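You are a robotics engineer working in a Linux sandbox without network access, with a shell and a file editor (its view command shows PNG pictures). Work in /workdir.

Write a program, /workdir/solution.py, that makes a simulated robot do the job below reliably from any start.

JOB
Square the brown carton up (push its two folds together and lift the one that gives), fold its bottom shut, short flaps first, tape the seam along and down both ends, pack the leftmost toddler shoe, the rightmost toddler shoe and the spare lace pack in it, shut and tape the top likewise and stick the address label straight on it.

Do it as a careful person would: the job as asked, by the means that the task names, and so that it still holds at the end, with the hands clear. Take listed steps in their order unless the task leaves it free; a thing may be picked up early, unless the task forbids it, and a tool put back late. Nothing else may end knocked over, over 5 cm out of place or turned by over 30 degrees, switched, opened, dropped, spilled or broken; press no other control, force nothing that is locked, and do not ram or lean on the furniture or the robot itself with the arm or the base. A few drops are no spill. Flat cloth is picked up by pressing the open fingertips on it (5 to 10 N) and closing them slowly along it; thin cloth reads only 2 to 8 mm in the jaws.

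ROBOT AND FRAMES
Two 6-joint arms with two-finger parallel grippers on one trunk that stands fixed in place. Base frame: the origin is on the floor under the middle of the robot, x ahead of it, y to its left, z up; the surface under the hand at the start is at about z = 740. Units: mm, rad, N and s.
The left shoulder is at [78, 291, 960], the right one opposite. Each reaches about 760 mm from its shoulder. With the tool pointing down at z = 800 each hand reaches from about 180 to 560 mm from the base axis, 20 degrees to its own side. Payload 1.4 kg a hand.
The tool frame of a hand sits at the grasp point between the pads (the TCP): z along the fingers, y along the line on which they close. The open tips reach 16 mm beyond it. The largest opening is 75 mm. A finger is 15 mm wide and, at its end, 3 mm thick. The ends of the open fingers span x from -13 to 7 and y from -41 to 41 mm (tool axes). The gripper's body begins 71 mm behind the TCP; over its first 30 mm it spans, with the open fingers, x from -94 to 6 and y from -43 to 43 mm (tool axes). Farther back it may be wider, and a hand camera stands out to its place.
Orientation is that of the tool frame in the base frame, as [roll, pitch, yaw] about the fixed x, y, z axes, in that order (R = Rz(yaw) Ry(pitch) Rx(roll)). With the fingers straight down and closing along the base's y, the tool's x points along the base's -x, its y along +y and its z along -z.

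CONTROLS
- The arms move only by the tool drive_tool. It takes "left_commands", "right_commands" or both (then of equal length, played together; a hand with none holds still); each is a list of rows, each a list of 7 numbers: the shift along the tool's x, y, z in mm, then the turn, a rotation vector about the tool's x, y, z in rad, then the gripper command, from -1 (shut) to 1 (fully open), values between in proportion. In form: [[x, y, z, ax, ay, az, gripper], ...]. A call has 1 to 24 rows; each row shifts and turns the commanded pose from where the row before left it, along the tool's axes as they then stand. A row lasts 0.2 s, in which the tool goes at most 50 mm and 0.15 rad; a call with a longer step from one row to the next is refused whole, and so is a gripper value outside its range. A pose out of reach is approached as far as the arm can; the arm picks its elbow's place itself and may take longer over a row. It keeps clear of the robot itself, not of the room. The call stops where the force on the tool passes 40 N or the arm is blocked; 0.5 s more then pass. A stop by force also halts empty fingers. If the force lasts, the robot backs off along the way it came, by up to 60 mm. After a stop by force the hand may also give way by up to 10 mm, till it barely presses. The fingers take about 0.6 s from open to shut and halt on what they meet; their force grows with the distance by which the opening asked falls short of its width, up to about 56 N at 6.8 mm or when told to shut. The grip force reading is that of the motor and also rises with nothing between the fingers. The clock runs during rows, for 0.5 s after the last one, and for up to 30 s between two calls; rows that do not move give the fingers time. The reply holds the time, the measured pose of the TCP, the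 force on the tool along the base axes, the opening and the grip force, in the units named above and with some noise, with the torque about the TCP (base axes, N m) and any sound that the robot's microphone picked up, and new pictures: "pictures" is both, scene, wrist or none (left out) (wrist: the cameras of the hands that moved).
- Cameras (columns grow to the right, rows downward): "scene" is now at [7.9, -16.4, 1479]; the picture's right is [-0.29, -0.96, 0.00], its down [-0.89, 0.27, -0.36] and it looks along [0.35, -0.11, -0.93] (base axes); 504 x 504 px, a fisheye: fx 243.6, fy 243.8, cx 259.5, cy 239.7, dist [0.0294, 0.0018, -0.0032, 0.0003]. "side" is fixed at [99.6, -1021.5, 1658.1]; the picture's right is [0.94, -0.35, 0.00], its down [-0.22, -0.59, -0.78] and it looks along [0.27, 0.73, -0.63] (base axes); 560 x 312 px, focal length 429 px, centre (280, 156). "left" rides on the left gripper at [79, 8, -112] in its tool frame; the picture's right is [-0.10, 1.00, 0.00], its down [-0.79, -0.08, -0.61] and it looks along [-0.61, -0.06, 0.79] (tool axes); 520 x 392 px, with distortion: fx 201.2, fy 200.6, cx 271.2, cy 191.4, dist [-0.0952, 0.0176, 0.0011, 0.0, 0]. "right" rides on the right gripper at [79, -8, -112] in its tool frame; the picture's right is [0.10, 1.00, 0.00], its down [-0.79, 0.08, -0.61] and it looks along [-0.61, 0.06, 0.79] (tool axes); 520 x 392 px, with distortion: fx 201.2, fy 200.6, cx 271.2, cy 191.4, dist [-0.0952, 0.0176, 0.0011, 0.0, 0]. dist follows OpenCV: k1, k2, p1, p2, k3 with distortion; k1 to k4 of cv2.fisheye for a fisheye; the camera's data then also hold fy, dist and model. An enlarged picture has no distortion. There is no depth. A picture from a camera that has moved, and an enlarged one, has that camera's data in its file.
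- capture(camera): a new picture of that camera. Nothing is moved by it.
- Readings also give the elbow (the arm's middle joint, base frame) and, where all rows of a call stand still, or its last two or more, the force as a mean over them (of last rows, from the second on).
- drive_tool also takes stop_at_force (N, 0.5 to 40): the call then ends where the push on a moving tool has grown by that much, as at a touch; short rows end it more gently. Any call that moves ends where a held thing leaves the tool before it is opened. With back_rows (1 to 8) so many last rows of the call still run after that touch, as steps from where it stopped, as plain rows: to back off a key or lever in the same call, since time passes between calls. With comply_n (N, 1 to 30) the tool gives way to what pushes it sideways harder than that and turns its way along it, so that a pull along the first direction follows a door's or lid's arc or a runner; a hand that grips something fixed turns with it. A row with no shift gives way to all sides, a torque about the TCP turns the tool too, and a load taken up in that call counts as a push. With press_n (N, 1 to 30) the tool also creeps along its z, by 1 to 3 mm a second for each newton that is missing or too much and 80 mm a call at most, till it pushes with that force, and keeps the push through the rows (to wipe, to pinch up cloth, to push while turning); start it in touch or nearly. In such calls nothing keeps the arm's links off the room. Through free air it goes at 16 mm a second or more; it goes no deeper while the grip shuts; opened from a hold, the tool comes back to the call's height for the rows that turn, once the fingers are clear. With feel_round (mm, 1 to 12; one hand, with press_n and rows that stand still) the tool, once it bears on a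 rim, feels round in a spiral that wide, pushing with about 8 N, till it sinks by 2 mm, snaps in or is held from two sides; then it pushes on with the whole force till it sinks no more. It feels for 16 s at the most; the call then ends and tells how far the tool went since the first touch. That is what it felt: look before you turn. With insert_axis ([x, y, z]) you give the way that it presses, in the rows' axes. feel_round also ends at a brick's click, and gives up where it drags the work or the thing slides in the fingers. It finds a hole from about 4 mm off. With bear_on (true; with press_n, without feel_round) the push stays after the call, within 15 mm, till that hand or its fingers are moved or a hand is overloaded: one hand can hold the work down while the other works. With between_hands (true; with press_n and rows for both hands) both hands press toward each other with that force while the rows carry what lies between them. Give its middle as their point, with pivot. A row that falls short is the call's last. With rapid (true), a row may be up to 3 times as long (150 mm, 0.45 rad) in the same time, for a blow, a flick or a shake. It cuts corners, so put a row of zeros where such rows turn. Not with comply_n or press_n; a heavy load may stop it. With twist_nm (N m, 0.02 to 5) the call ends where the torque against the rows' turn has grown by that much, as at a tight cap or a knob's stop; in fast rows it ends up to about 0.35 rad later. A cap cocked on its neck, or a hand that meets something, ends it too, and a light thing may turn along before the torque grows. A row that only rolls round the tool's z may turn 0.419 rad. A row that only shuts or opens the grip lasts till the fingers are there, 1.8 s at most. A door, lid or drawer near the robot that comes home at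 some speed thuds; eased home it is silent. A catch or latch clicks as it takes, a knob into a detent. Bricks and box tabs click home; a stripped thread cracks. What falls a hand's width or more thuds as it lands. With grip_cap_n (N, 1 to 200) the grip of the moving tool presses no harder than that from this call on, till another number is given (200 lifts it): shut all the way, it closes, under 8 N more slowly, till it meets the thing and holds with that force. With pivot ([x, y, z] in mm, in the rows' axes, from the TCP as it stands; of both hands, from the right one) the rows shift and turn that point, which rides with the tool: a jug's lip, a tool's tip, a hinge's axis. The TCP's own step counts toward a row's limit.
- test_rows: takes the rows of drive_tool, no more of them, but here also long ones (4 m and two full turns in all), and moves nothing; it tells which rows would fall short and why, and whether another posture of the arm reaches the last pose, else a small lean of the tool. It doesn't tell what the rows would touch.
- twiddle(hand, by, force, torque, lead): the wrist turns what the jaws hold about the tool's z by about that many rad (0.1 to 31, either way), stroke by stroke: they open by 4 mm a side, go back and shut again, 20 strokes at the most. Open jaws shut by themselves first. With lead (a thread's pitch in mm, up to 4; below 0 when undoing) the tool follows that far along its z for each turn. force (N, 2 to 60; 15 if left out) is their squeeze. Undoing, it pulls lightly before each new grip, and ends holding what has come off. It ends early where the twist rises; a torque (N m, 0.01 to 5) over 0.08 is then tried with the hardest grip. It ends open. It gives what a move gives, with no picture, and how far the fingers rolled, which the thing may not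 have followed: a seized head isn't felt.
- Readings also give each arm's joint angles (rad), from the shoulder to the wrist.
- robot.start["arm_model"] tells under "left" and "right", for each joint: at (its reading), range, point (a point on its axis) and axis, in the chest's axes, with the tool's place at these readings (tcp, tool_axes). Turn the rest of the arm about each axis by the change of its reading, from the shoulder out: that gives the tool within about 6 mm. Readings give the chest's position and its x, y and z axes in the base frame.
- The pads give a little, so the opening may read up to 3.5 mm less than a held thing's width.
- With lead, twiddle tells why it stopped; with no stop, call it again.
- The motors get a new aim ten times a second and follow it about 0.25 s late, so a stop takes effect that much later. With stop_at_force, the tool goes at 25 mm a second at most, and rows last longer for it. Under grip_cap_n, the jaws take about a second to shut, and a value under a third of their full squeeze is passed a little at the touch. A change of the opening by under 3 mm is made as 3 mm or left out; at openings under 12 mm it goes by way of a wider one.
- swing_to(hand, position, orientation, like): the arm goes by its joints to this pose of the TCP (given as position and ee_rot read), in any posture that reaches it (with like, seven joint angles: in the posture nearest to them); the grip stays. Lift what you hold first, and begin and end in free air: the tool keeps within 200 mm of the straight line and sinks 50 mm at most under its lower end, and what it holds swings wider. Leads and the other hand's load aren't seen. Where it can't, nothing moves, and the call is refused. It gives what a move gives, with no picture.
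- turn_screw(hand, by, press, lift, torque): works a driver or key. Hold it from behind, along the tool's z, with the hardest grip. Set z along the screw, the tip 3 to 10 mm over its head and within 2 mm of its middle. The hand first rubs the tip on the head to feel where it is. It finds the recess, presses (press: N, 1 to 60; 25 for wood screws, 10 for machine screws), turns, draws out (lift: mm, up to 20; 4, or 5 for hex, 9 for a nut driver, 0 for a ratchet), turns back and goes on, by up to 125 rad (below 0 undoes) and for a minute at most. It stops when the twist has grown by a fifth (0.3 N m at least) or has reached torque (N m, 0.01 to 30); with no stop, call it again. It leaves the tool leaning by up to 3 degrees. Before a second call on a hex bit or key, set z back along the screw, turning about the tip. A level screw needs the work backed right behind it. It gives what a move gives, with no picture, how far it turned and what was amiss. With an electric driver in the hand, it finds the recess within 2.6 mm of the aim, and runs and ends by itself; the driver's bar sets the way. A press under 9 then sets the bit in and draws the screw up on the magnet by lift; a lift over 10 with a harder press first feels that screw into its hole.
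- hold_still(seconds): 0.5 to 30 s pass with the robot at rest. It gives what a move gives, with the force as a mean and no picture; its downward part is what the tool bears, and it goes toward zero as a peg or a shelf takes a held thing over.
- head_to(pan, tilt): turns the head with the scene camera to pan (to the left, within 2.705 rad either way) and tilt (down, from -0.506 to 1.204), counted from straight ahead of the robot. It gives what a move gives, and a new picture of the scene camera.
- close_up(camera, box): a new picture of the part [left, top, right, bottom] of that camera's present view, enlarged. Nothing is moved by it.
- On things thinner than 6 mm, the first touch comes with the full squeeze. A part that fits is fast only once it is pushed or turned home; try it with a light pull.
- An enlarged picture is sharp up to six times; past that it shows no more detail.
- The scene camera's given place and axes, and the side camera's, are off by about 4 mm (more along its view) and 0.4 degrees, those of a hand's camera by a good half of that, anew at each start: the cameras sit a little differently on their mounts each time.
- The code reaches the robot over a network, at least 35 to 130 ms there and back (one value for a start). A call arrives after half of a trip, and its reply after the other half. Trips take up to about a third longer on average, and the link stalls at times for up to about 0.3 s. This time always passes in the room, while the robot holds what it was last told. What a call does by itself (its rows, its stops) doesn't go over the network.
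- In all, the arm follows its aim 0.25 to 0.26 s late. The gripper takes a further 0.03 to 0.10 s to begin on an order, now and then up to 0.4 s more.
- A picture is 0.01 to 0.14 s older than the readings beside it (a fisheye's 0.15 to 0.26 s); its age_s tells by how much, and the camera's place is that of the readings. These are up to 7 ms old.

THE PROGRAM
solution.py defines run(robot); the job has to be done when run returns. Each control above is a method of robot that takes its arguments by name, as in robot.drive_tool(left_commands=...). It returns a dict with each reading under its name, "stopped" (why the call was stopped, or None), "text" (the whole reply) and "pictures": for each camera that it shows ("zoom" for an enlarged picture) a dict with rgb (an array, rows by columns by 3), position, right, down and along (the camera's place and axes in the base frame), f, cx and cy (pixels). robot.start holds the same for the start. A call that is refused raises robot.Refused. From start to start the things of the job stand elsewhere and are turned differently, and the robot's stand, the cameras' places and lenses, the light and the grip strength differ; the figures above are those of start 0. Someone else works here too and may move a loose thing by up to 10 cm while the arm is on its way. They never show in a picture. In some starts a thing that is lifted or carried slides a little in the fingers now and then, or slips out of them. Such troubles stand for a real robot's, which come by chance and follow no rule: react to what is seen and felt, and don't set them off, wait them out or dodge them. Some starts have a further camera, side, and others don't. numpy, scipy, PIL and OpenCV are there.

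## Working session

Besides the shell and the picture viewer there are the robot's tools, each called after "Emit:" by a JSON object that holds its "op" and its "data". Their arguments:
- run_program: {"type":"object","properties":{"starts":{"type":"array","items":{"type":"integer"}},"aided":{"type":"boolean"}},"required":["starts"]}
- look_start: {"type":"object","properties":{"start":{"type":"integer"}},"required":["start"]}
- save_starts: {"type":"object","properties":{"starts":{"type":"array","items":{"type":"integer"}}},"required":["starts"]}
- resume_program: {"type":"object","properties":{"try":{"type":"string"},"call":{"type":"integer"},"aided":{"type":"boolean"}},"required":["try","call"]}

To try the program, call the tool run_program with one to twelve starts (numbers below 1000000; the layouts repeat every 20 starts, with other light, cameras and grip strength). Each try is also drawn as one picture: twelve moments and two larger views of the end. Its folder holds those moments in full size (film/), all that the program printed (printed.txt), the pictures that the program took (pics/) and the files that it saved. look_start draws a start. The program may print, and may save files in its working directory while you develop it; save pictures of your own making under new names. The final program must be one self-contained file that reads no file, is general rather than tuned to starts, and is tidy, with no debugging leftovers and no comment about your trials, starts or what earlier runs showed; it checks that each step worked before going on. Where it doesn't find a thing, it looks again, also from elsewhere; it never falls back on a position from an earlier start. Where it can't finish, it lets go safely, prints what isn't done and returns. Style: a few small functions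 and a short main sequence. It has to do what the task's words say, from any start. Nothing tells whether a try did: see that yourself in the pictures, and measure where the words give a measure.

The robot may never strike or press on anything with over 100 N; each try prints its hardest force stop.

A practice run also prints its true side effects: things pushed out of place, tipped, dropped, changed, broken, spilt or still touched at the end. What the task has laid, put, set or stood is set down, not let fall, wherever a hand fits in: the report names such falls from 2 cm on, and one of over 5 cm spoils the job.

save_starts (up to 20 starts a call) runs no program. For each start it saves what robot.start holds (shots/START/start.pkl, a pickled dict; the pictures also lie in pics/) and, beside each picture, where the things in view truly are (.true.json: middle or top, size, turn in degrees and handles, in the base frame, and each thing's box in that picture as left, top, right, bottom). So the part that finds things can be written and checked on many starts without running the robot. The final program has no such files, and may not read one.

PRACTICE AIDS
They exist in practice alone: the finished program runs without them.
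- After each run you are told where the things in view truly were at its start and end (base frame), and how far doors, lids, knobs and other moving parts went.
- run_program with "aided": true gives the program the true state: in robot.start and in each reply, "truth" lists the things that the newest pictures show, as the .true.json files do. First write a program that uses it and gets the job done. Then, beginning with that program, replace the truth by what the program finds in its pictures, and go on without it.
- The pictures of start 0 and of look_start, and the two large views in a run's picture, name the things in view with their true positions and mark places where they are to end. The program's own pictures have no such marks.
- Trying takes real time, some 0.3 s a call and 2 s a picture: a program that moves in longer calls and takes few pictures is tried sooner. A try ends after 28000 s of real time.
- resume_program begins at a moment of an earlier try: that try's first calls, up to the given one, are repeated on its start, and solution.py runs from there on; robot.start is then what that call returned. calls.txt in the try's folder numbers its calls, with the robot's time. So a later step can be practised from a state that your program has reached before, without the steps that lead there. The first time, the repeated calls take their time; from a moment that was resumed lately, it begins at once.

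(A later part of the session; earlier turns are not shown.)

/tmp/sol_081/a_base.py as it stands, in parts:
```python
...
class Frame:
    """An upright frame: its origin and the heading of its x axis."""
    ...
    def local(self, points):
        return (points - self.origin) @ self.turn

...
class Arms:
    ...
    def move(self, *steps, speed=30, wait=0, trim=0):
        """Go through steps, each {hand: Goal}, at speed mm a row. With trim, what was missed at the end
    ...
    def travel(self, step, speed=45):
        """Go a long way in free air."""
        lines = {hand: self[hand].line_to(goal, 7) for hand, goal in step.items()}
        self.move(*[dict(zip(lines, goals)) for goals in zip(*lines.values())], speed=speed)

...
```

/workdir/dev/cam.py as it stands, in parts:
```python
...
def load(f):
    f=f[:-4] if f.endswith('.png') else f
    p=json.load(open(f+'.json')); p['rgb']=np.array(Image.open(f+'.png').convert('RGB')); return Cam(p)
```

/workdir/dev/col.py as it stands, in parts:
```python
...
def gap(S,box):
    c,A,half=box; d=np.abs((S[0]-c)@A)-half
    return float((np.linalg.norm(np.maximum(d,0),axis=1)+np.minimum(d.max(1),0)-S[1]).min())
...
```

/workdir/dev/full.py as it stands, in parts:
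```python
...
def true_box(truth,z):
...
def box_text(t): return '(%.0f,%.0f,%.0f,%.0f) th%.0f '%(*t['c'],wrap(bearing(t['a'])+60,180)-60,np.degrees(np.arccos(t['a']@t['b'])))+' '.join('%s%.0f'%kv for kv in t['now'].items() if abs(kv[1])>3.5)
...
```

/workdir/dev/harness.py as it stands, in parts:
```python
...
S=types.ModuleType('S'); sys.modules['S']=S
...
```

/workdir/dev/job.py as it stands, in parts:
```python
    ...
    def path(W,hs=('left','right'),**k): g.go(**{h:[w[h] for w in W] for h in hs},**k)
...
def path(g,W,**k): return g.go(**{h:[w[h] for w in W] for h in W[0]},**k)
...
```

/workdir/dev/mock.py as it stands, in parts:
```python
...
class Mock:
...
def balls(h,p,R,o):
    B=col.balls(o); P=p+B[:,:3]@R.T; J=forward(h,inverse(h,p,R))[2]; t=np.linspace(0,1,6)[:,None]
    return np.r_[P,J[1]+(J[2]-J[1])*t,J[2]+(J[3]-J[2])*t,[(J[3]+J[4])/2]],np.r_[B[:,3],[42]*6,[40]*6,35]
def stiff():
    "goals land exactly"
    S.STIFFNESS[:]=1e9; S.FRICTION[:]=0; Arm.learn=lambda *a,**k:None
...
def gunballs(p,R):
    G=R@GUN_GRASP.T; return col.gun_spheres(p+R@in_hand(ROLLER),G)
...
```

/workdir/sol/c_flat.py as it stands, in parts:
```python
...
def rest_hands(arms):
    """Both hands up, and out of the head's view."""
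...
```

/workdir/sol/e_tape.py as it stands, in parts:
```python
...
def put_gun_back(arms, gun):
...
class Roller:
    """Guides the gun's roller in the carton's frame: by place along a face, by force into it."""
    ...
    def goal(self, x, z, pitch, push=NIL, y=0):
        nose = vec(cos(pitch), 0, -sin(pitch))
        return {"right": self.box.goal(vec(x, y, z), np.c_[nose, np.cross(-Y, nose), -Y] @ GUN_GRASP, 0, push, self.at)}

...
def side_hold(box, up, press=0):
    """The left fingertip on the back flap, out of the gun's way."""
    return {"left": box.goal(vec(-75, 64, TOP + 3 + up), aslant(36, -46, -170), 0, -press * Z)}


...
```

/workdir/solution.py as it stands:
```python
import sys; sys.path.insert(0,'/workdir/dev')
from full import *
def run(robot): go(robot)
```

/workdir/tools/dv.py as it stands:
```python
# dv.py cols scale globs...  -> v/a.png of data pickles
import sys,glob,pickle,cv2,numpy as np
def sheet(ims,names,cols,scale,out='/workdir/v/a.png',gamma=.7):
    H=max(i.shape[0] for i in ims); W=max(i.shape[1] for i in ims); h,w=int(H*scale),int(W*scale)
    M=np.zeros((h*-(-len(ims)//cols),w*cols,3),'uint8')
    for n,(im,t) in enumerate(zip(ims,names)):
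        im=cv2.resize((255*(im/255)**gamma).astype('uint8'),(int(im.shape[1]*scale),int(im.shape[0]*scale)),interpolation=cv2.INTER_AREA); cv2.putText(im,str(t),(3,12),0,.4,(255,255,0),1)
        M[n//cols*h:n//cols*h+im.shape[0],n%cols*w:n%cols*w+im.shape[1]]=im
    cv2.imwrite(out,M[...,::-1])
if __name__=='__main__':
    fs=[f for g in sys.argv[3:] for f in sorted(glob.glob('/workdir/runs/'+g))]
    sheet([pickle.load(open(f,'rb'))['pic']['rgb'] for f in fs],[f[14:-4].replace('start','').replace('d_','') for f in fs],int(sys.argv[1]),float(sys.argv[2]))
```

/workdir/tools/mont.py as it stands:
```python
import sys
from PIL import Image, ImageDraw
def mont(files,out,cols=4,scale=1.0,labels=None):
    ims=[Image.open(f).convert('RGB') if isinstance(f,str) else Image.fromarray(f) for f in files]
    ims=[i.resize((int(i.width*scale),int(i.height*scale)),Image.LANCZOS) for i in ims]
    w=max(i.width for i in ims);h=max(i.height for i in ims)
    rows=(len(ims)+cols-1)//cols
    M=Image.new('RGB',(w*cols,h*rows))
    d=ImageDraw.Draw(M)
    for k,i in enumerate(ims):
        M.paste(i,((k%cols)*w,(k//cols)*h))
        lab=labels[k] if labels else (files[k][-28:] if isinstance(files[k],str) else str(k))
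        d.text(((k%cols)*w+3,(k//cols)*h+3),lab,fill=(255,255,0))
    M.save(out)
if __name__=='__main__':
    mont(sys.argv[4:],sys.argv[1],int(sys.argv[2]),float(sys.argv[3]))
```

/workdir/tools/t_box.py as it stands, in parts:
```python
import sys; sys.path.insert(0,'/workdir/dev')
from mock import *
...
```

Emit:
{"op": "run_program", "data": {"starts": [40,23,22,26], "aided": true}}

```text
start 40: the program ran to its end; ended at 312 s after 164 calls; force stops 0; side effects: shoe carton front bottom is still touched; shoe carton back is still touched; picture: runs/084_start40/film.png
truly, at the start (base frame, mm): toddler shoe middle [511.0, 138.0, 771.0], turned -123.0 degrees; brown carton inside top [297.0, -66.0, 828.0], turned -126.0 degrees; toddler shoe middle [458.0, 65.0, 771.0], turned -129.0 degrees; spare lace pack middle [656.0, 110.0, 754.0], turned -42.0 degrees; address label middle [611.0, 4.0, 815.0], turned -126.0 degrees; brown carton back wall middle [234.0, -230.0, 752.0], turned to 178.0 degrees (shut 90.0, open 0.0); brown carton left wall middle [354.0, -64.0, 749.0], turned to 2.0 degrees (shut 90.0, open 0.0); brown carton back top flap middle [311.0, -285.0, 752.0], turned to 0.0 degrees (shut 90.0, open 0.0); brown carton front top flap middle [410.0, -147.0, 742.0], turned to 0.0 degrees (shut 90.0, open 0.0); brown carton back bottom flap middle [158.0, -175.0, 752.0], turned to 0.0 degrees (shut 90.0, open 0.0); brown carton left top flap middle [427.0, -116.0, 749.0], turned to 0.0 degrees (shut 90.0, open 0.0); brown carton front bottom flap middle [257.0, -37.0, 742.0], turned to 0.0 degrees (shut 90.0, open 0.0); brown carton left bottom flap middle [281.0, -11.0, 749.0], turned to 0.0 degrees (shut 90.0,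 open 0.0); label feeder middle [633.0, -11.0, 777.0], turned -126.0 degrees; red tape gun middle [212.0, -561.0, 769.0], turned 54.0 degrees; carton leaflet middle [632.0, -411.0, 873.0], turned -126.0 degrees
truly, at the end (base frame, mm): brown carton middle [421.0, -210.0, 941.0], turned -41.0 degrees; toddler shoe middle [511.0, 138.0, 771.0], turned -123.0 degrees; brown carton inside top [485.0, -136.0, 934.0], turned -41.0 degrees; toddler shoe middle [458.0, 65.0, 771.0], turned -129.0 degrees; spare lace pack middle [656.0, 110.0, 754.0], turned -42.0 degrees; address label middle [611.0, 4.0, 815.0], turned -126.0 degrees; brown carton front bottom flap middle [455.0, -171.0, 1019.0], turned to 4.3 degrees (shut 90.0, open 0.0); brown carton back wall middle [514.0, -93.0, 851.0], turned to 87.9 degrees (shut 90.0, open 0.0); brown carton back bottom flap middle [521.0, -85.0, 934.0], turned to 52.4 degrees (shut 90.0, open 0.0); brown carton left bottom flap middle [423.0, -82.0, 931.0], turned to 96.7 degrees (shut 90.0, open 0.0); brown carton right bottom flap middle [541.0, -187.0, 935.0], turned to 91.8 degrees (shut 90.0, open 0.0); brown carton back top flap middle [479.0, -134.0, 774.0], turned to 8.2 degrees (shut 90.0, open 0.0); brown carton left wall middle [376.0, -72.0, 896.0], turned to 92.1 degrees (shut 90.0, open 0.0); brown carton front top flap middle [389.0, -246.0, 860.0], turned to -0.5 degrees (shut 90.0, open 0.0); label feeder middle [633.0, -11.0, 777.0], turned -126.0 degrees; brown carton right wall middle [560.0, -231.0, 896.0], turned to 92.1 degrees (shut 90.0, open 0.0)
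truly, parts that move: brown carton back wall turns from 90 (shut) to 0 (open) degrees: 178 at the start, 45 to 178 on the way, 87.9 at the end; brown carton left wall turns from 90 (shut) to 0 (open) degrees: 2 at the start, 2 to 135 on the way, 92.1 at the end; brown carton back top flap turns from 90 (shut) to 0 (open) degrees: 0 at the start, -0.6 to 9.2 on the way, 8.2 at the end; brown carton front top flap turns from 90 (shut) to 0 (open) degrees: 0 at the start, -0.6 to 1.2 on the way, -0.5 at the end; brown carton back bottom flap turns from 90 (shut) to 0 (open) degrees: 0 at the start, -26.2 to 90.4 on the way, 52.4 at the end; brown carton left top flap turns from 90 (shut) to 0 (open) degrees: 0 at the start, -0.1 to 1.5 on the way, -0.1 at the end; brown carton front bottom flap turns from 90 (shut) to 0 (open) degrees: 0 at the start, 0 to 9.2 on the way, 4.3 at the end; brown carton left bottom flap turns from 90 (shut) to 0 (open) degrees: 0 at the start, 0 to 164.1 on the way, 96.7 at the end
   z shoe err [-3. -8. -3.] 
   z shoe err [-2. -9. -3.] 
   z tape gun err [ 2.  8. -0.] 
== 0look_round: call 8 t6
   z flat carton (278,-167,740,-126) 
   z flat carton (283,-183,740,-105) 
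   z flat carton (314,-221,740,-87) 
   z flat carton (317,-219,740,-92) 
   table [-212.8   -1.7    2.9] [218.1  -0.7  -0.9]
   clamp [-210.4   -1.8    5. ] [198.7   1.1  -1. ] 409.19652812392644
   span 16.5 -24.425135903984653
   box (315,-179,829,-94) th87 
== 1square_up: call 55 t125
   box (420,-168,876,-49) th75 
== 2stand_up: call 67 t155
   box (414,-192,877,-37) th83 bb-7
   box (436,-186,876,-47) th91 bb-7 lb22
    > (432,-185,876,-46) th91 bb-7 lb160
== 3fold_left_flap: call 100 t214
   box (432,-185,876,-46) th91 bb-7 lb91
    > (426,-182,876,-46) th88 bb-7 lb91 rb100
    > (428,-188,877,-44) th89 bb-7 lb164 rb160
== 4fold_right_flap: call 127 t258
   box (427,-188,876,-44) th88 bb-7 lb97 rb92
    > (428,-182,876,-40) th88 bb90 fb7 lb97 rb92
   bear left -1 [ 4.7 -3.  -0.4]
    > (428,-182,876,-40) th88 bb90 fb7 lb97 rb92
    > (434,-177,876,-41) th88 bb53 lb97 rb92
== 5fold_long_flap: call 148 t289
   box (434,-177,876,-41) th88 bb53 lb97 rb92
    > (468,-152,896,-41) th92 bb52 bt8 fb4 lb97 rb92
TROUBLE the right hand doesn't bear where it should

start 23: the program ran to its end; ended at 370 s after 206 calls; force stops 0; side effects: shoe carton back bottom is still touched; parcel gun is still touched; picture: runs/084_start23/film.png
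truly, at the start (base frame, mm): brown carton middle [405.0, -44.0, 742.0], turned -102.0 degrees; toddler shoe middle [570.0, 231.0, 771.0], turned -128.0 degrees; brown carton inside top [362.0, -34.0, 828.0], turned -102.0 degrees; toddler shoe middle [501.0, 129.0, 771.0], turned -113.0 degrees; spare lace pack middle [434.0, 261.0, 754.0], turned -31.0 degrees; address label middle [673.0, 30.0, 815.0], turned -102.0 degrees; red tape gun middle [242.0, -484.0, 769.0], turned 49.0 degrees; brown carton left bottom flap middle [325.0, 9.0, 749.0], turned to 0.0 degrees (shut 90.0, open 0.0); brown carton right wall middle [362.0, -244.0, 745.0], turned to 2.0 degrees (shut 90.0, open 0.0); brown carton right bottom flap middle [274.0, -225.0, 745.0], turned to -0.0 degrees (shut 90.0, open 0.0); brown carton left wall middle [413.0, -9.0, 749.0], turned to 2.0 degrees (shut 90.0, open 0.0); brown carton back wall middle [369.0, -210.0, 752.0], turned to 178.0 degrees (shut 90.0, open 0.0); brown carton back bottom flap middle [278.0, -190.0, 752.0], turned to 0.0 degrees (shut 90.0, open 0.0); brown carton front bottom flap middle [313.0, -24.0, 742.0], turned to 0.0 degrees (shut 90.0, open 0.0); shoe wipe middle [165.0, -674.0, 747.0], its own corners [[159.0, -665.0, 749.0], [160.0, -677.0, 744.0], [172.0, -684.0, 746.0], [173.0, -676.0, 741.0]], 49% lying open; brown carton back top flap middle [461.0, -230.0, 752.0], turned to 0.0 degrees (shut 90.0, open 0.0)
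truly, at the end (base frame, mm): brown carton middle [370.0, -187.0, 876.0], turned -57.0 degrees; toddler shoe middle [570.0, 231.0, 771.0], turned -128.0 degrees; brown carton inside top [443.0, -140.0, 921.0], turned -57.0 degrees; toddler shoe middle [501.0, 129.0, 771.0], turned -113.0 degrees; spare lace pack middle [434.0, 261.0, 754.0], turned -31.0 degrees; address label middle [673.0, 30.0, 815.0], turned -102.0 degrees; red tape gun middle [368.0, -22.0, 1070.0], turned -62.0 degrees; brown carton left bottom flap middle [401.0, -78.0, 921.0], turned to 92.8 degrees (shut 90.0, open 0.0); brown carton back bottom flap middle [484.0, -122.0, 927.0], turned to 90.3 degrees (shut 90.0, open 0.0); brown carton back wall middle [520.0, -99.0, 876.0], turned to 92.3 degrees (shut 90.0, open 0.0); brown carton left wall middle [379.0, -41.0, 876.0], turned to 87.7 degrees (shut 90.0, open 0.0); brown carton front bottom flap middle [407.0, -164.0, 927.0], turned to 90.3 degrees (shut 90.0, open 0.0); brown carton right bottom flap middle [489.0, -209.0, 923.0], turned to 90.6 degrees (shut 90.0, open 0.0); brown carton left top flap middle [380.0, -41.0, 786.0], turned to 0.6 degrees (shut 90.0, open 0.0); brown carton back top flap middle [520.0, -99.0, 783.0], turned to -0.4 degrees (shut 90.0, open 0.0); brown carton right wall middle [511.0, -246.0, 876.0], turned to 87.7 degrees (shut 90.0, open 0.0)
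truly, parts that move: brown carton left bottom flap turns from 90 (shut) to 0 (open) degrees: 0 at the start, 0 to 157.1 on the way, 92.8 at the end; brown carton right wall turns from 90 (shut) to 0 (open) degrees: 2 at the start, 2 to 135 on the way, 87.7 at the end; brown carton right bottom flap turns from 90 (shut) to 0 (open) degrees: -0 at the start, -1.3 to 152.8 on the way, 90.6 at the end; brown carton left wall turns from 90 (shut) to 0 (open) degrees: 2 at the start, 2 to 135 on the way, 87.7 at the end; brown carton back wall turns from 90 (shut) to 0 (open) degrees: 178 at the start, 45 to 178 on the way, 92.3 at the end; brown carton back bottom flap turns from 90 (shut) to 0 (open) degrees: 0 at the start, -26.9 to 90.5 on the way, 90.3 at the end; brown carton front bottom flap turns from 90 (shut) to 0 (open) degrees: 0 at the start, -1.6 to 90.3 on the way, 90.3 at the end; brown carton back top flap turns from 90 (shut) to 0 (open) degrees: 0 at the start, -3.3 to 11.5 on the way, -0.4 at the end
== 0look_round: call 8 t6
   z flat carton (390,-130,740,-102) 
   z flat carton (330,-124,740,-88) 
   table [-213.1   -0.     5. ] [217.5  -0.9  -0.8]
   clamp [-210.6   -0.6    7.1] [198.9   0.5  -0.8] 409.67327407783756
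   span 16.5 -23.910600715064334
   box (332,-90,829,-90) th89 
== 1square_up: call 35 t81
   box (416,-175,876,-46) th78 
== 2stand_up: call 47 t110
   box (418,-182,876,-43) th83 bb-9
   box (431,-182,876,-47) th86 bb-9 lb22 ERR [10.  2.] 1
    > (430,-179,878,-48) th87 bb-9 lb155
== 3fold_left_flap: call 78 t165
   box (428,-176,876,-49) th88 bb-9 lb101
    > (426,-178,876,-47) th89 bb-9 lb88 rb99
    > (432,-180,886,-48) th88 bb-9 bt4 fb18 lb157 rb153
== 4fold_right_flap: call 106 t209
   box (422,-174,876,-49) th89 bb-9 fb6 lb93 rb86
    > (426,-167,876,-50) th90 bb90 bt4 fb6 lb93 rb90
   bear left 3 [7.4 1.3 0.4]
    > (427,-166,876,-50) th90 bb90 bt5 fb6 lb93 rb93
    > (442,-153,876,-53) th88 bb51 fb6 lb93 rb89
== 5fold_long_flap: call 127 t239
   box (442,-153,876,-53) th88 bb51 fb6 lb93 rb89
    > (470,-128,876,-57) th88 bb51 bt7 fb60 ft-8 lb93 rb89
   bear right 3 [10.5  9.   1.2]
    > (467,-130,876,-57) th88 bb51 bt4 fb90 ft-5 lb93 rb90
    > (446,-142,876,-57) th88 bb51 fb48 lb93 rb89
== 6fold_long_flap: call 149 t270
   box (446,-142,876,-57) th88 fb48 lb93
   r tape gun err [4. 4. 2.] 
    > (446,-143,876,-57) th88 bb84 fb90 lb93 rb90
   roller off 12 err 5 m0.67
   roller off 16 err 7 m0.64
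   ! 206 right hand out of reach, approached as far as the arm can: row 4 (row 4: the arm would meet the other arm; short by 5.0 mm and 0.017 rad) the left for
TROUBLE an arm fell short

start 22: the program ran to its end; ended at 310 s after 159 calls; force stops 1, the hardest at 46 N; side effects: shoe carton is still touched; shoe carton front bottom is still touched; picture: runs/084_start22/film.png
truly, at the start (base frame, mm): toddler shoe middle [526.0, -23.0, 771.0], turned -140.0 degrees; brown carton inside top [263.0, -156.0, 828.0], turned -143.0 degrees; toddler shoe middle [455.0, -77.0, 771.0], turned -146.0 degrees; spare lace pack middle [412.0, 104.0, 754.0], turned 46.0 degrees; address label middle [584.0, -180.0, 815.0], turned -143.0 degrees; brown carton left top flap middle [372.0, -241.0, 749.0], turned to 0.0 degrees (shut 90.0, open 0.0); brown carton left wall middle [318.0, -170.0, 749.0], turned to 2.0 degrees (shut 90.0, open 0.0); brown carton front top flap middle [347.0, -266.0, 742.0], turned to 0.0 degrees (shut 90.0, open 0.0); brown carton left bottom flap middle [263.0, -98.0, 749.0], turned to 0.0 degrees (shut 90.0, open 0.0); brown carton front bottom flap middle [233.0, -116.0, 742.0], turned to 0.0 degrees (shut 90.0, open 0.0); brown carton back top flap middle [212.0, -369.0, 752.0], turned to 0.0 degrees (shut 90.0, open 0.0); brown carton back wall middle [155.0, -294.0, 752.0], turned to 178.0 degrees (shut 90.0, open 0.0); brown carton back bottom flap middle [98.0, -220.0, 752.0], turned to 0.0 degrees (shut 90.0, open 0.0); label feeder middle [599.0, -201.0, 777.0], turned -143.0 degrees; carton leaflet middle [482.0, -583.0, 873.0], turned -143.0 degrees
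truly, at the end (base frame, mm): brown carton middle [343.0, -240.0, 877.0], turned -57.0 degrees; toddler shoe middle [526.0, -23.0, 771.0], turned -140.0 degrees; brown carton inside top [416.0, -192.0, 920.0], turned -57.0 degrees; toddler shoe middle [461.0, -66.0, 771.0], turned -141.0 degrees; spare lace pack middle [412.0, 104.0, 754.0], turned 46.0 degrees; address label middle [584.0, -180.0, 815.0], turned -143.0 degrees; brown carton back wall middle [485.0, -140.0, 874.0], turned to 88.2 degrees (shut 90.0, open 0.0); brown carton front bottom flap middle [353.0, -234.0, 969.0], turned to 13.8 degrees (shut 90.0, open 0.0); brown carton back bottom flap middle [457.0, -158.0, 952.0], turned to 52.6 degrees (shut 90.0, open 0.0); brown carton right bottom flap middle [457.0, -256.0, 922.0], turned to 90.3 degrees (shut 90.0, open 0.0); brown carton back top flap middle [476.0, -146.0, 782.0], turned to 13.2 degrees (shut 90.0, open 0.0); brown carton left bottom flap middle [372.0, -123.0, 916.0], turned to 98.2 degrees (shut 90.0, open 0.0); brown carton left wall middle [347.0, -88.0, 876.0], turned to 91.8 degrees (shut 90.0, open 0.0); brown carton front top flap middle [343.0, -240.0, 783.0], turned to 1.0 degrees (shut 90.0, open 0.0); brown carton right wall middle [482.0, -291.0, 876.0], turned to 91.8 degrees (shut 90.0, open 0.0); label feeder middle [600.0, -201.0, 777.0], turned -143.0 degrees
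truly, parts that move: brown carton left top flap turns from 90 (shut) to 0 (open) degrees: 0 at the start, 0 to 0.5 on the way, 0.2 at the end; brown carton left wall turns from 90 (shut) to 0 (open) degrees: 2 at the start, 2 to 135 on the way, 91.8 at the end; brown carton front top flap turns from 90 (shut) to 0 (open) degrees: 0 at the start, -0.5 to 2.7 on the way, 1 at the end; brown carton left bottom flap turns from 90 (shut) to 0 (open) degrees: 0 at the start, 0 to 164.5 on the way, 98.2 at the end; brown carton front bottom flap turns from 90 (shut) to 0 (open) degrees: 0 at the start, 0 to 13.8 on the way, 13.8 at the end; brown carton back top flap turns from 90 (shut) to 0 (open) degrees: 0 at the start, -0.3 to 17.5 on the way, 13.2 at the end; brown carton back wall turns from 90 (shut) to 0 (open) degrees: 178 at the start, 45 to 178 on the way, 88.2 at the end; brown carton back bottom flap turns from 90 (shut) to 0 (open) degrees: 0 at the start, -30.6 to 90.3 on the way, 52.6 at the end
   z label err [-1. -3. -1.]  q1.28/0.61
== 0look_round: call 8 t6
   z flat carton (217,-246,740,-143) 
   z flat carton (261,-272,740,-120) 
   z flat carton (278,-285,740,-103) 
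   z flat carton (316,-313,740,-88) 
   table [-214.7   -3.9    7.5] [219.5   0.1   0.3]
   clamp [-212.6   -2.4   10.1] [201.4   2.1   0.2] 414.2132318545865
   span 16.5 -26.547666435057522
   box (306,-242,829,-89) th87 
== 1square_up: call 54 t127
   box (384,-271,876,-55) th75 bb-9
== 2stand_up: call 66 t156
   box (348,-275,877,-43) th78 bb-9
   box (368,-259,877,-55) th89 bb-9 lb24
    > (364,-259,878,-54) th88 bb-9 lb163
== 3fold_left_flap: call 97 t213
   box (359,-256,876,-54) th88 bb-9 lb95
    > (356,-250,876,-52) th90 bb-9 lb95 rb102
    > (355,-257,876,-49) th90 bb-9 lb164 rb158
== 4fold_right_flap: call 124 t257
   box (348,-256,876,-51) th88 bb-9 lb99 rb91
    > (397,-198,876,-52) th88 bb90 lb101 rb90
   bear left 17 [-0.7 -6.1 -0.1]
    > (394,-201,876,-52) th88 bb90 lb101 rb90
    > (394,-200,876,-52) th88 bb53 lb98 rb90
== 5fold_long_flap: call 146 t290
   box (394,-200,876,-52) th88 bb53 lb98 rb90
   ! 159 stops so far: 1, the hardest at 46 N stopped in row 4 (right hand): the force on the tool passed its limit at 46 N (the readings are from after the st
TROUBLE stopped in row 4 (right hand): the force on the tool passed its limit at 46 N (the readings are from after the stop); the commanded pose is now the measured one

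start 26: the program ran to its end; ended at 548 s after 302 calls; force stops 0; side effects: none; picture: runs/084_start26/film.png
truly, at the start (base frame, mm): toddler shoe middle [585.0, 53.0, 771.0], turned -135.0 degrees; brown carton inside top [288.0, -121.0, 828.0], turned -107.0 degrees; toddler shoe middle [472.0, 11.0, 771.0], turned -118.0 degrees; spare lace pack middle [477.0, 171.0, 754.0], turned 84.0 degrees; address label middle [614.0, -145.0, 815.0], turned -96.0 degrees; brown carton front bottom flap middle [241.0, -107.0, 742.0], turned to 0.0 degrees (shut 90.0, open 0.0); brown carton left wall middle [341.0, -100.0, 749.0], turned to 2.0 degrees (shut 90.0, open 0.0); brown carton left bottom flap middle [255.0, -74.0, 749.0], turned to 0.0 degrees (shut 90.0, open 0.0); brown carton back wall middle [282.0, -297.0, 752.0], turned to 178.0 degrees (shut 90.0, open 0.0); brown carton back bottom flap middle [192.0, -270.0, 752.0], turned to 0.0 degrees (shut 90.0, open 0.0); brown carton front top flap middle [421.0, -161.0, 742.0], turned to 0.0 degrees (shut 90.0, open 0.0); brown carton left top flap middle [427.0, -126.0, 749.0], turned to 0.0 degrees (shut 90.0, open 0.0); brown carton back top flap middle [372.0, -324.0, 752.0], turned to 0.0 degrees (shut 90.0, open 0.0); label feeder middle [640.0, -147.0, 777.0], turned -96.0 degrees
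truly, at the end (base frame, mm): brown carton middle [176.0, -325.0, 864.0], turned -4.0 degrees; toddler shoe middle [447.0, -91.0, 771.0], turned -118.0 degrees; brown carton inside top [266.0, -287.0, 862.0], turned -4.0 degrees; toddler shoe middle [356.0, -216.0, 771.0], turned -62.0 degrees; spare lace pack middle [477.0, 171.0, 754.0], turned 84.0 degrees; address label middle [614.0, -145.0, 815.0], turned -96.0 degrees; brown carton right top flap middle [259.0, -421.0, 985.0], turned to 0.3 degrees (shut 90.0, open 0.0); brown carton front top flap middle [170.0, -419.0, 864.0], turned to 0.2 degrees (shut 90.0, open 0.0); brown carton right wall middle [265.0, -331.0, 985.0], turned to 89.0 degrees (shut 90.0, open 0.0); red tape gun middle [162.0, -602.0, 769.0], turned 48.0 degrees; brown carton back top flap middle [342.0, -430.0, 863.0], turned to 1.4 degrees (shut 90.0, open 0.0); brown carton right bottom flap middle [268.0, -284.0, 942.0], turned to 90.0 degrees (shut 90.0, open 0.0); brown carton front bottom flap middle [223.0, -278.0, 863.0], turned to 90.2 degrees (shut 90.0, open 0.0); brown carton back wall middle [350.0, -337.0, 863.0], turned to 91.0 degrees (shut 90.0, open 0.0); brown carton left top flap middle [255.0, -421.0, 743.0], turned to 1.2 degrees (shut 90.0, open 0.0); brown carton back bottom flap middle [310.0, -284.0, 864.0], turned to 90.2 degrees (shut 90.0, open 0.0)
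truly, parts that move: brown carton front bottom flap turns from 90 (shut) to 0 (open) degrees: 0 at the start, 0 to 90.5 on the way, 90.2 at the end; brown carton left wall turns from 90 (shut) to 0 (open) degrees: 2 at the start, 2 to 135 on the way, 89 at the end; brown carton left bottom flap turns from 90 (shut) to 0 (open) degrees: 0 at the start, 0 to 162.8 on the way, 93.7 at the end; brown carton back wall turns from 90 (shut) to 0 (open) degrees: 178 at the start, 45 to 178 on the way, 91 at the end; brown carton back bottom flap turns from 90 (shut) to 0 (open) degrees: 0 at the start, -30.4 to 90.4 on the way, 90.2 at the end; brown carton front top flap turns from 90 (shut) to 0 (open) degrees: 0 at the start, -5 to 13.9 on the way, 0.2 at the end; brown carton left top flap turns from 90 (shut) to 0 (open) degrees: 0 at the start, 0 to 1.3 on the way, 1.2 at the end; brown carton back top flap turns from 90 (shut) to 0 (open) degrees: 0 at the start, -1 to 10.6 on the way, 1.4 at the end
-19.99874231625131
   box (311,-193,829,-94) th87 
== 1square_up: call 49 t104
   box (385,-201,876,-53) th75 
== 2stand_up: call 63 t133
   box (394,-222,877,-43) th83 bb-10
   box (411,-220,878,-50) th89 bb-10 lb16 rb4
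    > (409,-220,878,-49) th88 bb-10 lb163
== 3fold_left_flap: call 93 t185
   box (406,-217,876,-49) th88 bb-10 lb94
    > (403,-213,876,-48) th89 bb-10 lb93 rb94
    > (413,-216,880,-47) th92 bb-10 bt5 fb17 lb162 rb157
== 4fold_right_flap: call 120 t227
   box (405,-214,876,-47) th91 bb-10 fb5 lb96 rb88
    > (405,-210,876,-42) th88 bb90 bt4 fb6 lb96 rb90
   bear left 4 [ 8.8 -0.2 -0.3]
    > (406,-209,876,-42) th88 bb90 bt4 fb5 lb96 rb90
    > (406,-210,876,-43) th88 bb52 fb5 lb96 rb89
== 5fold_long_flap: call 140 t256
   box (406,-210,876,-43) th88 bb52 fb5 lb96 rb89
    > (431,-186,876,-47) th88 bb52 bt8 fb76 ft-5 lb96 rb89
   bear right 8 [ 2.  -3.1  0.4]
    > (409,-206,875,-47) th88 bb52 fb90 ft14 lb96 rb91
    > (416,-204,876,-46) th89 bb52 fb49 lb96 rb88
== 6fold_long_flap: call 162 t284
   box (416,-205,876,-46) th89 fb49 rb88
   r tape gun err [23. -4. -1.] 
    > (418,-202,876,-46) th89 bb90 fb86 lb96
   roller off 12 err 2 m0.66
   roller off 8 err 0 m0.68
   roller off 10 err -10 m0.69
   ! 236 heard: snap
   box (373,-100,876,-36) th89 bb90 lb95
   tape ########################################################################################
== 7tape: call 251 t441
   box (323,-59,864,-139) th89 bb90 fb90 lb94 rb90 ERR [75.  1.] -74
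== 8turn_over: call 263 t471
   box (323,-59,864,-139) th89 bb90 fb90 lb94 rb90 ERR [75.  2.] -74
   l shoe err [ 5.  3. -2.] 
   l shoe err [-1.  8.  1.] 
   tilt 28 miss [ 0.6 -5.3  2.6]
   width 45.2
   in [ -8.7   4.  -67.6]
   down [2.4 0.7 2.3]
    in box [(185, -8, -92, 0), (245, 78, -92, 0), (306, 227, -110, 0)]
== 9pack: call 281 t508
   box (272,-150,864,21) th89 bb90 fb90 rb90 ERR [ -3. -53.] 6
   l shoe err [ 6.  2. -1.] 
   tilt 28 miss [-0.7 -2.8 -1. ]
   width 46.0
   in [0.8 1.1 1.9]
   ! 296 the left forearm leant on something, up to 11 N
   down [ -5.3  10.2 -10. ]
    in box [(215, 213, -92, 0), (108, 101, -92, 0), (280, 468, -110, 0)]
== 10pack: call 300 t544
   box (263,-331,864,8) th89 bb90 fb90 rb90 ERR [67. 41.] 59
   ! 302 the left forearm leant on something, up to 16 N stops so far: 1 stopped in row 13 (left hand): the arm was blocked; the commanded pose is now the meas
TROUBLE stopped in row 13 (left hand): the arm was blocked; the commanded pose is now the measured one
```

```bash
cd /workdir; ls runs/084_start40/d_1[456]* runs/084_start22/d_1[456]* runs/084_start*/film/11*; ls runs/084_start26/film; python tools/mont.py v/b.png 2 1 runs/084_start40/film/11* runs/084_start22/film/11*; python tools/dv.py 3 0.8 '084_start40/d_16*' '084_start22/d_13*' '084_start23/d_14[01]*'; tail -3 runs/084_start22/calls.txt | cut -c1-300
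```

```text
runs/084_start22/d_143_spy.pkl
runs/084_start22/d_146_spy.pkl
runs/084_start22/d_147_box.pkl
runs/084_start22/film/11_310s.png
runs/084_start23/film/11_370s.png
runs/084_start26/film/11_548s.png
runs/084_start40/d_141_spy.pkl
runs/084_start40/d_145_spy.pkl
runs/084_start40/d_148_spy.pkl
runs/084_start40/d_149_box.pkl
runs/084_start40/d_163_spy.pkl
runs/084_start40/film/11_312s.png
00_0s.png
01_15s.png
02_39s.png
03_77s.png
04_109s.png
05_142s.png
06_176s.png
07_219s.png
08_274s.png
09_365s.png
10_456s.png
11_548s.png
157 307.5 s drive_tool
158 309.0 s drive_tool
159 310.4 s drive_tool
```

View /workdir/v/a.png

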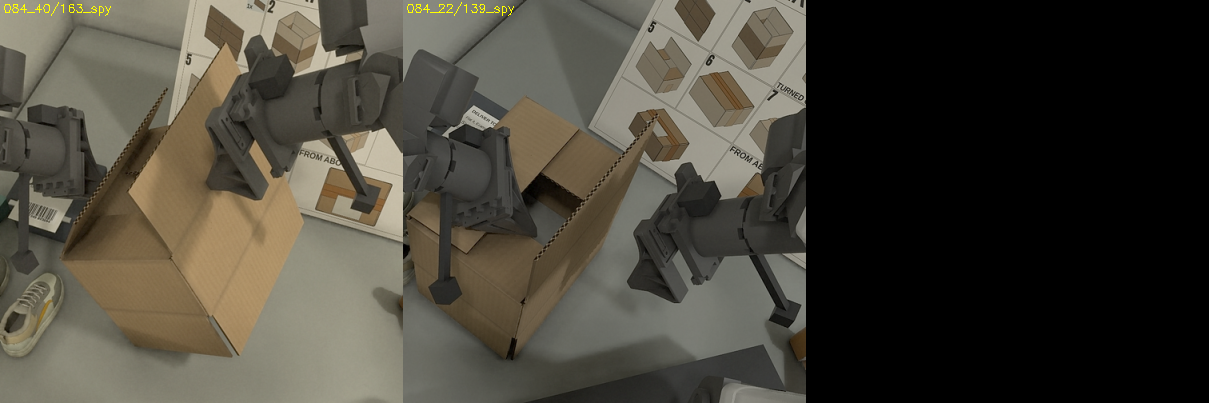

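View /workdir/v/b.png

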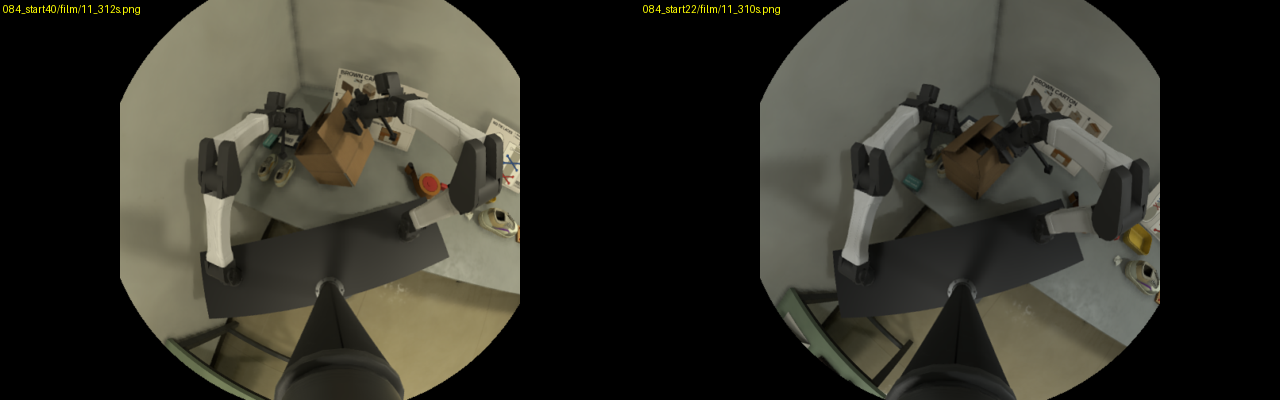

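```bash
cd /workdir
python tools/dv.py 4 0.6 '084_start26/d_2[0-6]*'; python tools/mont.py v/b.png 2 1 runs/084_start26/film/09* runs/084_start26/film/10*; cut -c1-60 runs/084_start26/log.txt | paste - - | column -t -s$'\t'
```

```text
bash: column: command not found
```

View /workdir/v/a.png

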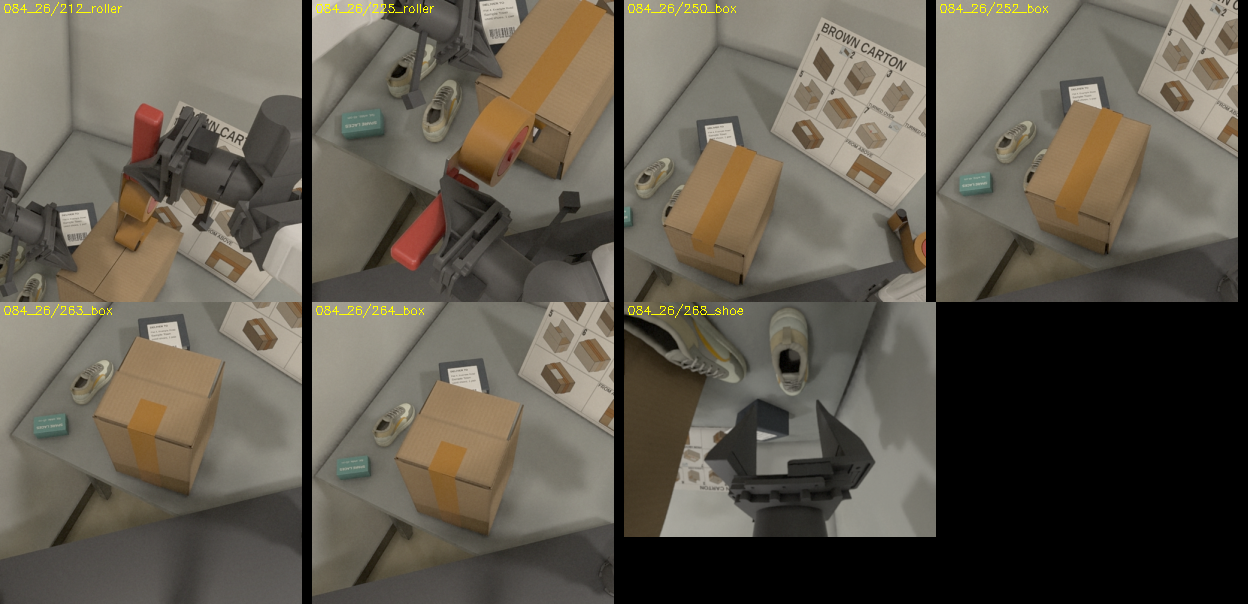

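View /workdir/v/b.png

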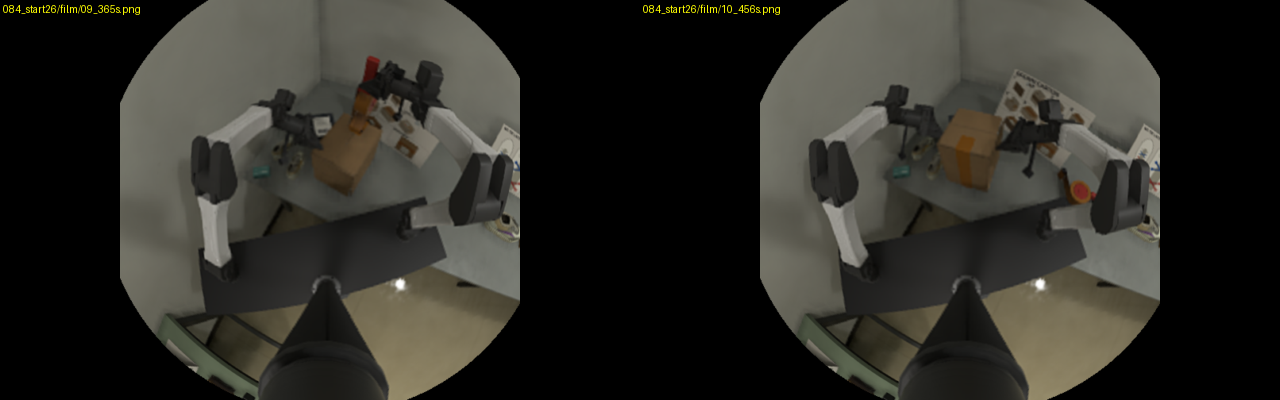

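```bash
cd /workdir; cut -c1-58 runs/084_start26/log.txt | paste - - ; sed -n '235,263p' runs/084_start26/calls.txt | tr '\n' ';'
```

```text
  172 20 92 > 171 -2 21 F 0.1 1.1 -0.7  	  168 -12 92 > 167 1 -7 F 0.2 1.1 -1.1  
  146 -12 92 > 128 0 -17 F -0.4 -0.2 0.1  	  128 -12 92 > 126 -2 -11 F -2.9 0.9 -0.5  
  126 -12 92 > 123 -1 -12 F -5.4 1.5 -0.7  rip 	  123 4 92 > 123 -1 0 F -5.6 1.1 0.5  
  123 20 92 > 123 0 18 F -5.5 1.1 0.8  rip 	  123 32 92 > 123 0 31 F -5.5 0.8 0.9  rip 
  123 38 92 > 120 2 45 F -1.7 0.8 -1.0  	  123 43 92 > 118 1 46 F -1.7 0.4 -1.8  
  123 48 92 > 118 0 46 F -1.9 0.1 -1.5  	  123 53 92 > 117 -1 49 F -1.9 0.1 -0.9  
  123 58 92 > 115 -2 53 F -1.8 0.1 -0.0  	  123 63 92 > 98 -5 58 F -0.6 0.5 0.5  
  106 60 92 > 108 2 64 F 0.1 -0.1 -0.2  	  106 64 92 > 105 0 61 F 0.0 -0.5 -0.7  
  106 58 92 > 104 -5 51 F -0.1 0.6 -5.8  rip 	  83 51 92 > 93 1 49 F -0.8 -0.3 -6.0  
  80 65 90 > 80 0 64 F -0.8 -0.1 -7.9  rip 	  60 64 88 > 61 0 63 F -1.0 -0.4 -7.6  rip 
  45 63 82 > 42 -1 62 F -0.8 0.2 -8.2  	  30 62 77 > 27 -1 60 F -0.6 0.5 -8.1  rip 
  15 60 72 > 15 0 59 F -0.7 0.3 -7.7  rip 	  0 59 67 > -1 0 58 F -0.5 0.6 -8.1  rip 
  -15 58 61 > -16 0 58 F 0.0 1.4 -8.7  rip 	  -30 58 55 > -31 1 59 F 0.2 1.4 -8.1  
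  -45 59 49 > -46 2 60 F 0.1 0.9 -7.9  rip 	  -60 60 43 > -56 2 63 F -3.5 -3.5 -5.5  rip 
  -75 63 36 > -74 0 65 F -1.7 -1.3 -9.5  rip 	  -90 65 30 > -87 -1 65 F -3.2 -2.5 -7.3  
  -104 65 24 > -103 -2 66 F -1.6 -0.5 -6.5  	  -111 66 22 > -110 0 65 F -2.1 -1.0 -5.2  
  -118 65 22 > -129 3 55 F 0.0 -0.2 -4.1  rip 	  -139 37 18 > -137 0 40 F 0.2 0.1 -0.7  
  -140 29 18 > -140 0 29 F -0.0 0.1 -0.7  	  -140 29 18 > -130 -8 29 F -0.7 -0.6 0.2  
  -130 29 18 > -127 -5 31 F 7.3 1.8 -1.0  	  -127 15 18 > -128 1 16 F 5.4 1.4 -1.1  rip 
  -128 1 18 > -128 2 3 F 4.5 0.2 -1.1  	  -128 -12 18 > -127 0 -9 F 5.1 -0.3 -1.6  
  -127 -12 30 > -124 -2 -12 F 4.1 -0.7 -1.6  	  -124 -12 35 > -122 -3 -12 F 6.7 1.9 -3.4  
  -122 -12 40 > -122 -1 -14 F 4.7 1.6 -1.4  	  -122 -12 45 > -120 0 -14 F 3.6 -0.2 -0.5  
  -120 -12 50 > -119 1 -8 F 6.0 1.5 -3.8  snap 	  -144 -12 30 > -150 7 -9 F 0.0 0.3 -0.4  
  -160 90 35 > -159 1 93 F -0.7 -0.6 -0.3  	
235 404.4 s drive_tool;236 405.9 s drive_tool;237 408.9 s drive_tool;238 411.4 s drive_tool;239 416.2 s drive_tool;240 419.9 s drive_tool;241 425.3 s drive_tool;242 426.6 s drive_tool;243 430.2 s drive_tool;244 430.9 s drive_tool;245 432.5 s drive_tool;246 433.8 s drive_tool;247 435.1 s drive_tool;248 437.9 s drive_tool;249 441.4 s drive_tool;250 441.4 s close_up;251 441.7 s close_up;252 441.7 s close_up;253 445.3 s drive_tool;254 447.6 s drive_tool;255 448.3 s drive_tool;256 451.7 s drive_tool;257 455.6 s drive_tool;258 461.0 s drive_tool;259 464.2 s drive_tool;260 466.6 s drive_tool;261 468.5 s drive_tool;262 471.9 s drive_tool;263 472.0 s close_up;- run 082: REAL EYES work (sol/b_see.py; plate calibration; box err ~3mm). dev/full.py go(robot,until) runs S.STEPS. pressing on back flap does NOT hold a box standing on flaps (legs give) -> wall sto
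```

```bash
cd /workdir; cat > tools/tb.py <<'E'
import sys; sys.path.insert(0,'/workdir/dev')
from full import *
for f in sorted(glob.glob('/workdir/runs/'+sys.argv[1])):
    d=pickle.load(open(f,'rb')); t=true_box(d['truth'],float(sys.argv[2]) if len(sys.argv)>2 else 876); print(os.path.basename(f)[2:-4],t and box_text(t))
E
python tools/tb.py '084_start26/d_*roller*'; python tools/tb.py '084_start23/d_*roller*'
cat > /tmp/t.py <<'E'
import sys; sys.path.insert(0,'/workdir/dev')
from mock import *
stiff(); Arm.strain=lambda s:NIL; S.log=lambda *a:None
m=Mock(); arms=Arms(m); rest_hands(arms); box=Frame(416,-205,876,-46); r=Roller(arms,box); gun=Frame(162,-602,740,48)
arms.travel(side_hold(box,0)); arms.travel(r.goal(-160,90,35)); m.log=[]
arms.travel(r.goal(100,110,88),25); arms.move(side_hold(box,0),side_hold(box,60),speed=15); put_gun_back(arms,gun); rest_hands(arms)
B=(box.at([0,0,-41]),box.turn,vec(124,89,95))
for n,P,J in m.log[::3]:
    g=[round(col.gap(s,B)) for s in(balls('left',*P['left'],J['left']),balls('right',*P['right'],0),gunballs(*P['right']))]
    if min(g[1:])<60 or g[0]<40: print(n,g,box.local(P['left'][0]).round(),box.local(P['right'][0]+P['right'][1]@r.at).round())
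E
python /tmp/t.py
```

```text
184_roller (418,-202,876,-46) th89 bb90 fb87 lb96
212_roller (420,-200,876,-46) th89 bb90 bt4 fb90 lb96 rb92
225_roller (420,-200,876,-46) th89 bb90 bt4 fb90 lb96 rb92
169_roller (446,-143,876,-57) th88 bb84 fb90 lb93 rb90
198_roller (443,-145,876,-57) th88 bb90 fb90 lb93 rb91
5 [-1, 151, 32] [-84.  71.  65.] [-147.    3.   92.]
5 [-1, 139, 27] [-84.  71.  65.] [-110.    3.   94.]
5 [-1, 141, 30] [-84.  71.  65.] [-73.   3.  96.]
5 [-1, 151, 32] [-84.  71.  65.] [-37.   2.  99.]
5 [-1, 158, 36] [-84.  71.  65.] [  0.   2. 102.]
5 [-1, 162, 39] [-84.  71.  65.] [ 37.   2. 106.]
5 [-1, 162, 43] [-84.  71.  65.] [ 75.   2. 109.]
6 [-1, 159, 44] [-84.  71.  65.] [100.   0. 110.]
6 [35, 159, 44] [-82.  72. 101.] [100.   0. 110.]
7 [59, 162, 41] [-84.  71. 125.] [ 87. -21. 107.]
7 [59, 176, 34] [-84.  71. 125.] [ 42. -72. 102.]
7 [59, 191, 36] [-84.  71. 125.] [   8. -109.  106.]
7 [59, 193, 52] [-84.  71. 125.] [ -13. -133.  114.]
```

```bash
cd /workdir; grep -n "box\|==" runs/075_start8/printed.txt | cut -c1-100 | head; grep -n "box" runs/074_start8/printed.txt | cut -c1-100 | head -5; ls runs/075_start8/film; cat runs/075_start8/solution.py | head -30
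```

```text
55:   box (379,-122,876,-51) fbf=90 lbf=90 lw=88 rbf=91
56:== taped: call 291
58:== grip: call 298
75:    arms.move(axle(box,x,z,7),speed=10,wait=1); st(z)
00_272s.png
01_282s.png
02_327s.png
03_339s.png
04_352s.png
05_372s.png
06_405s.png
07_419s.png
08_422s.png
09_426s.png
10_432s.png
11_436s.png
import sys; sys.path.insert(0,'/workdir/dev')
from harness import *
def axle(box,x,z,push=0,gap=0):
    turns={'left':spin(Y,-45)@tool(slant(-Y,48),-X),'right':tool(slant(Y,52),-Y)}
    return {h:box.goal(vec(x,k*(90+gap),z-box.origin[2]),turns[h],0,push*vec(0,-k,0.07),16*Z) for h,k in SIDE.items()}
def run(robot):
    d=Dev(robot); arms,eyes=d.arms,d.eyes
    box=Frame(383,-220,876,-57); gun=Frame(*LAY[8]['gun'][0][:2],769,LAY[8]['gun'][0][2])
    tape_seam(arms,eyes,box); put_gun_back(arms,gun); rest_hands(arms)
    box=eyes.carton(); d.zoom('scene',box.origin,75); d.mark('taped')
    def st(tag):
        T=eyes.truth(); P={k:box.local(vec(*T[n]['centre'])) for k,n in dict(l='brown carton left wall',r='brown carton right wall',b='brown carton back wall',f='brown carton').items() if n in T}
        try:
            c=(P['l']+P['r'])/2 if 'l' in P and 'r' in P else (P['b']+P['f'])/2
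            a=unit(P['r']-c if 'r' in P else c-P['l']); b=unit(P['b']-c if 'b' in P else c-P['f']); R=np.c_[a,b,np.cross(a,b)]
            print(tag,'phi %.0f'%np.degrees(np.arctan2(a[2],a[0])),'c',c.round(),'b',(b*57).round(),*[((box.local(arms[h].place(16*Z))-c)@R).round() for h in SIDE],*[arms[h].miss().round() for h in SIDE])
        except KeyError: print(tag,list(P))
    z0=box.origin[2]-36
    arms.move(axle(box,40,960,0,35),speed=45)
    arms.settle(axle(box,40,z0,0,22))
    arms.move(axle(box,40,z0),axle(box,40,z0,7),speed=6,wait=2); st('grip'); d.mark('grip')
    for z in (880,915,950,965):
        arms.move(axle(box,40,z,7),speed=12,wait=1); st(z)
    d.zoom('side',box.origin,70)
    for x,z in((40,935),(10,925),(-20,912),(-40,890),(-40,860),(-40,830)):
        arms.move(axle(box,x,z,7),speed=10,wait=1); st(z)
    arms.move(axle(box,-40,830),axle(box,-40,830,0,30),speed=8)
    arms.move(axle(box,-40,990,0,50)); st('end')
    d.zoom('side',box.origin,70); eyes.carton(); d.mark('flipped')
```

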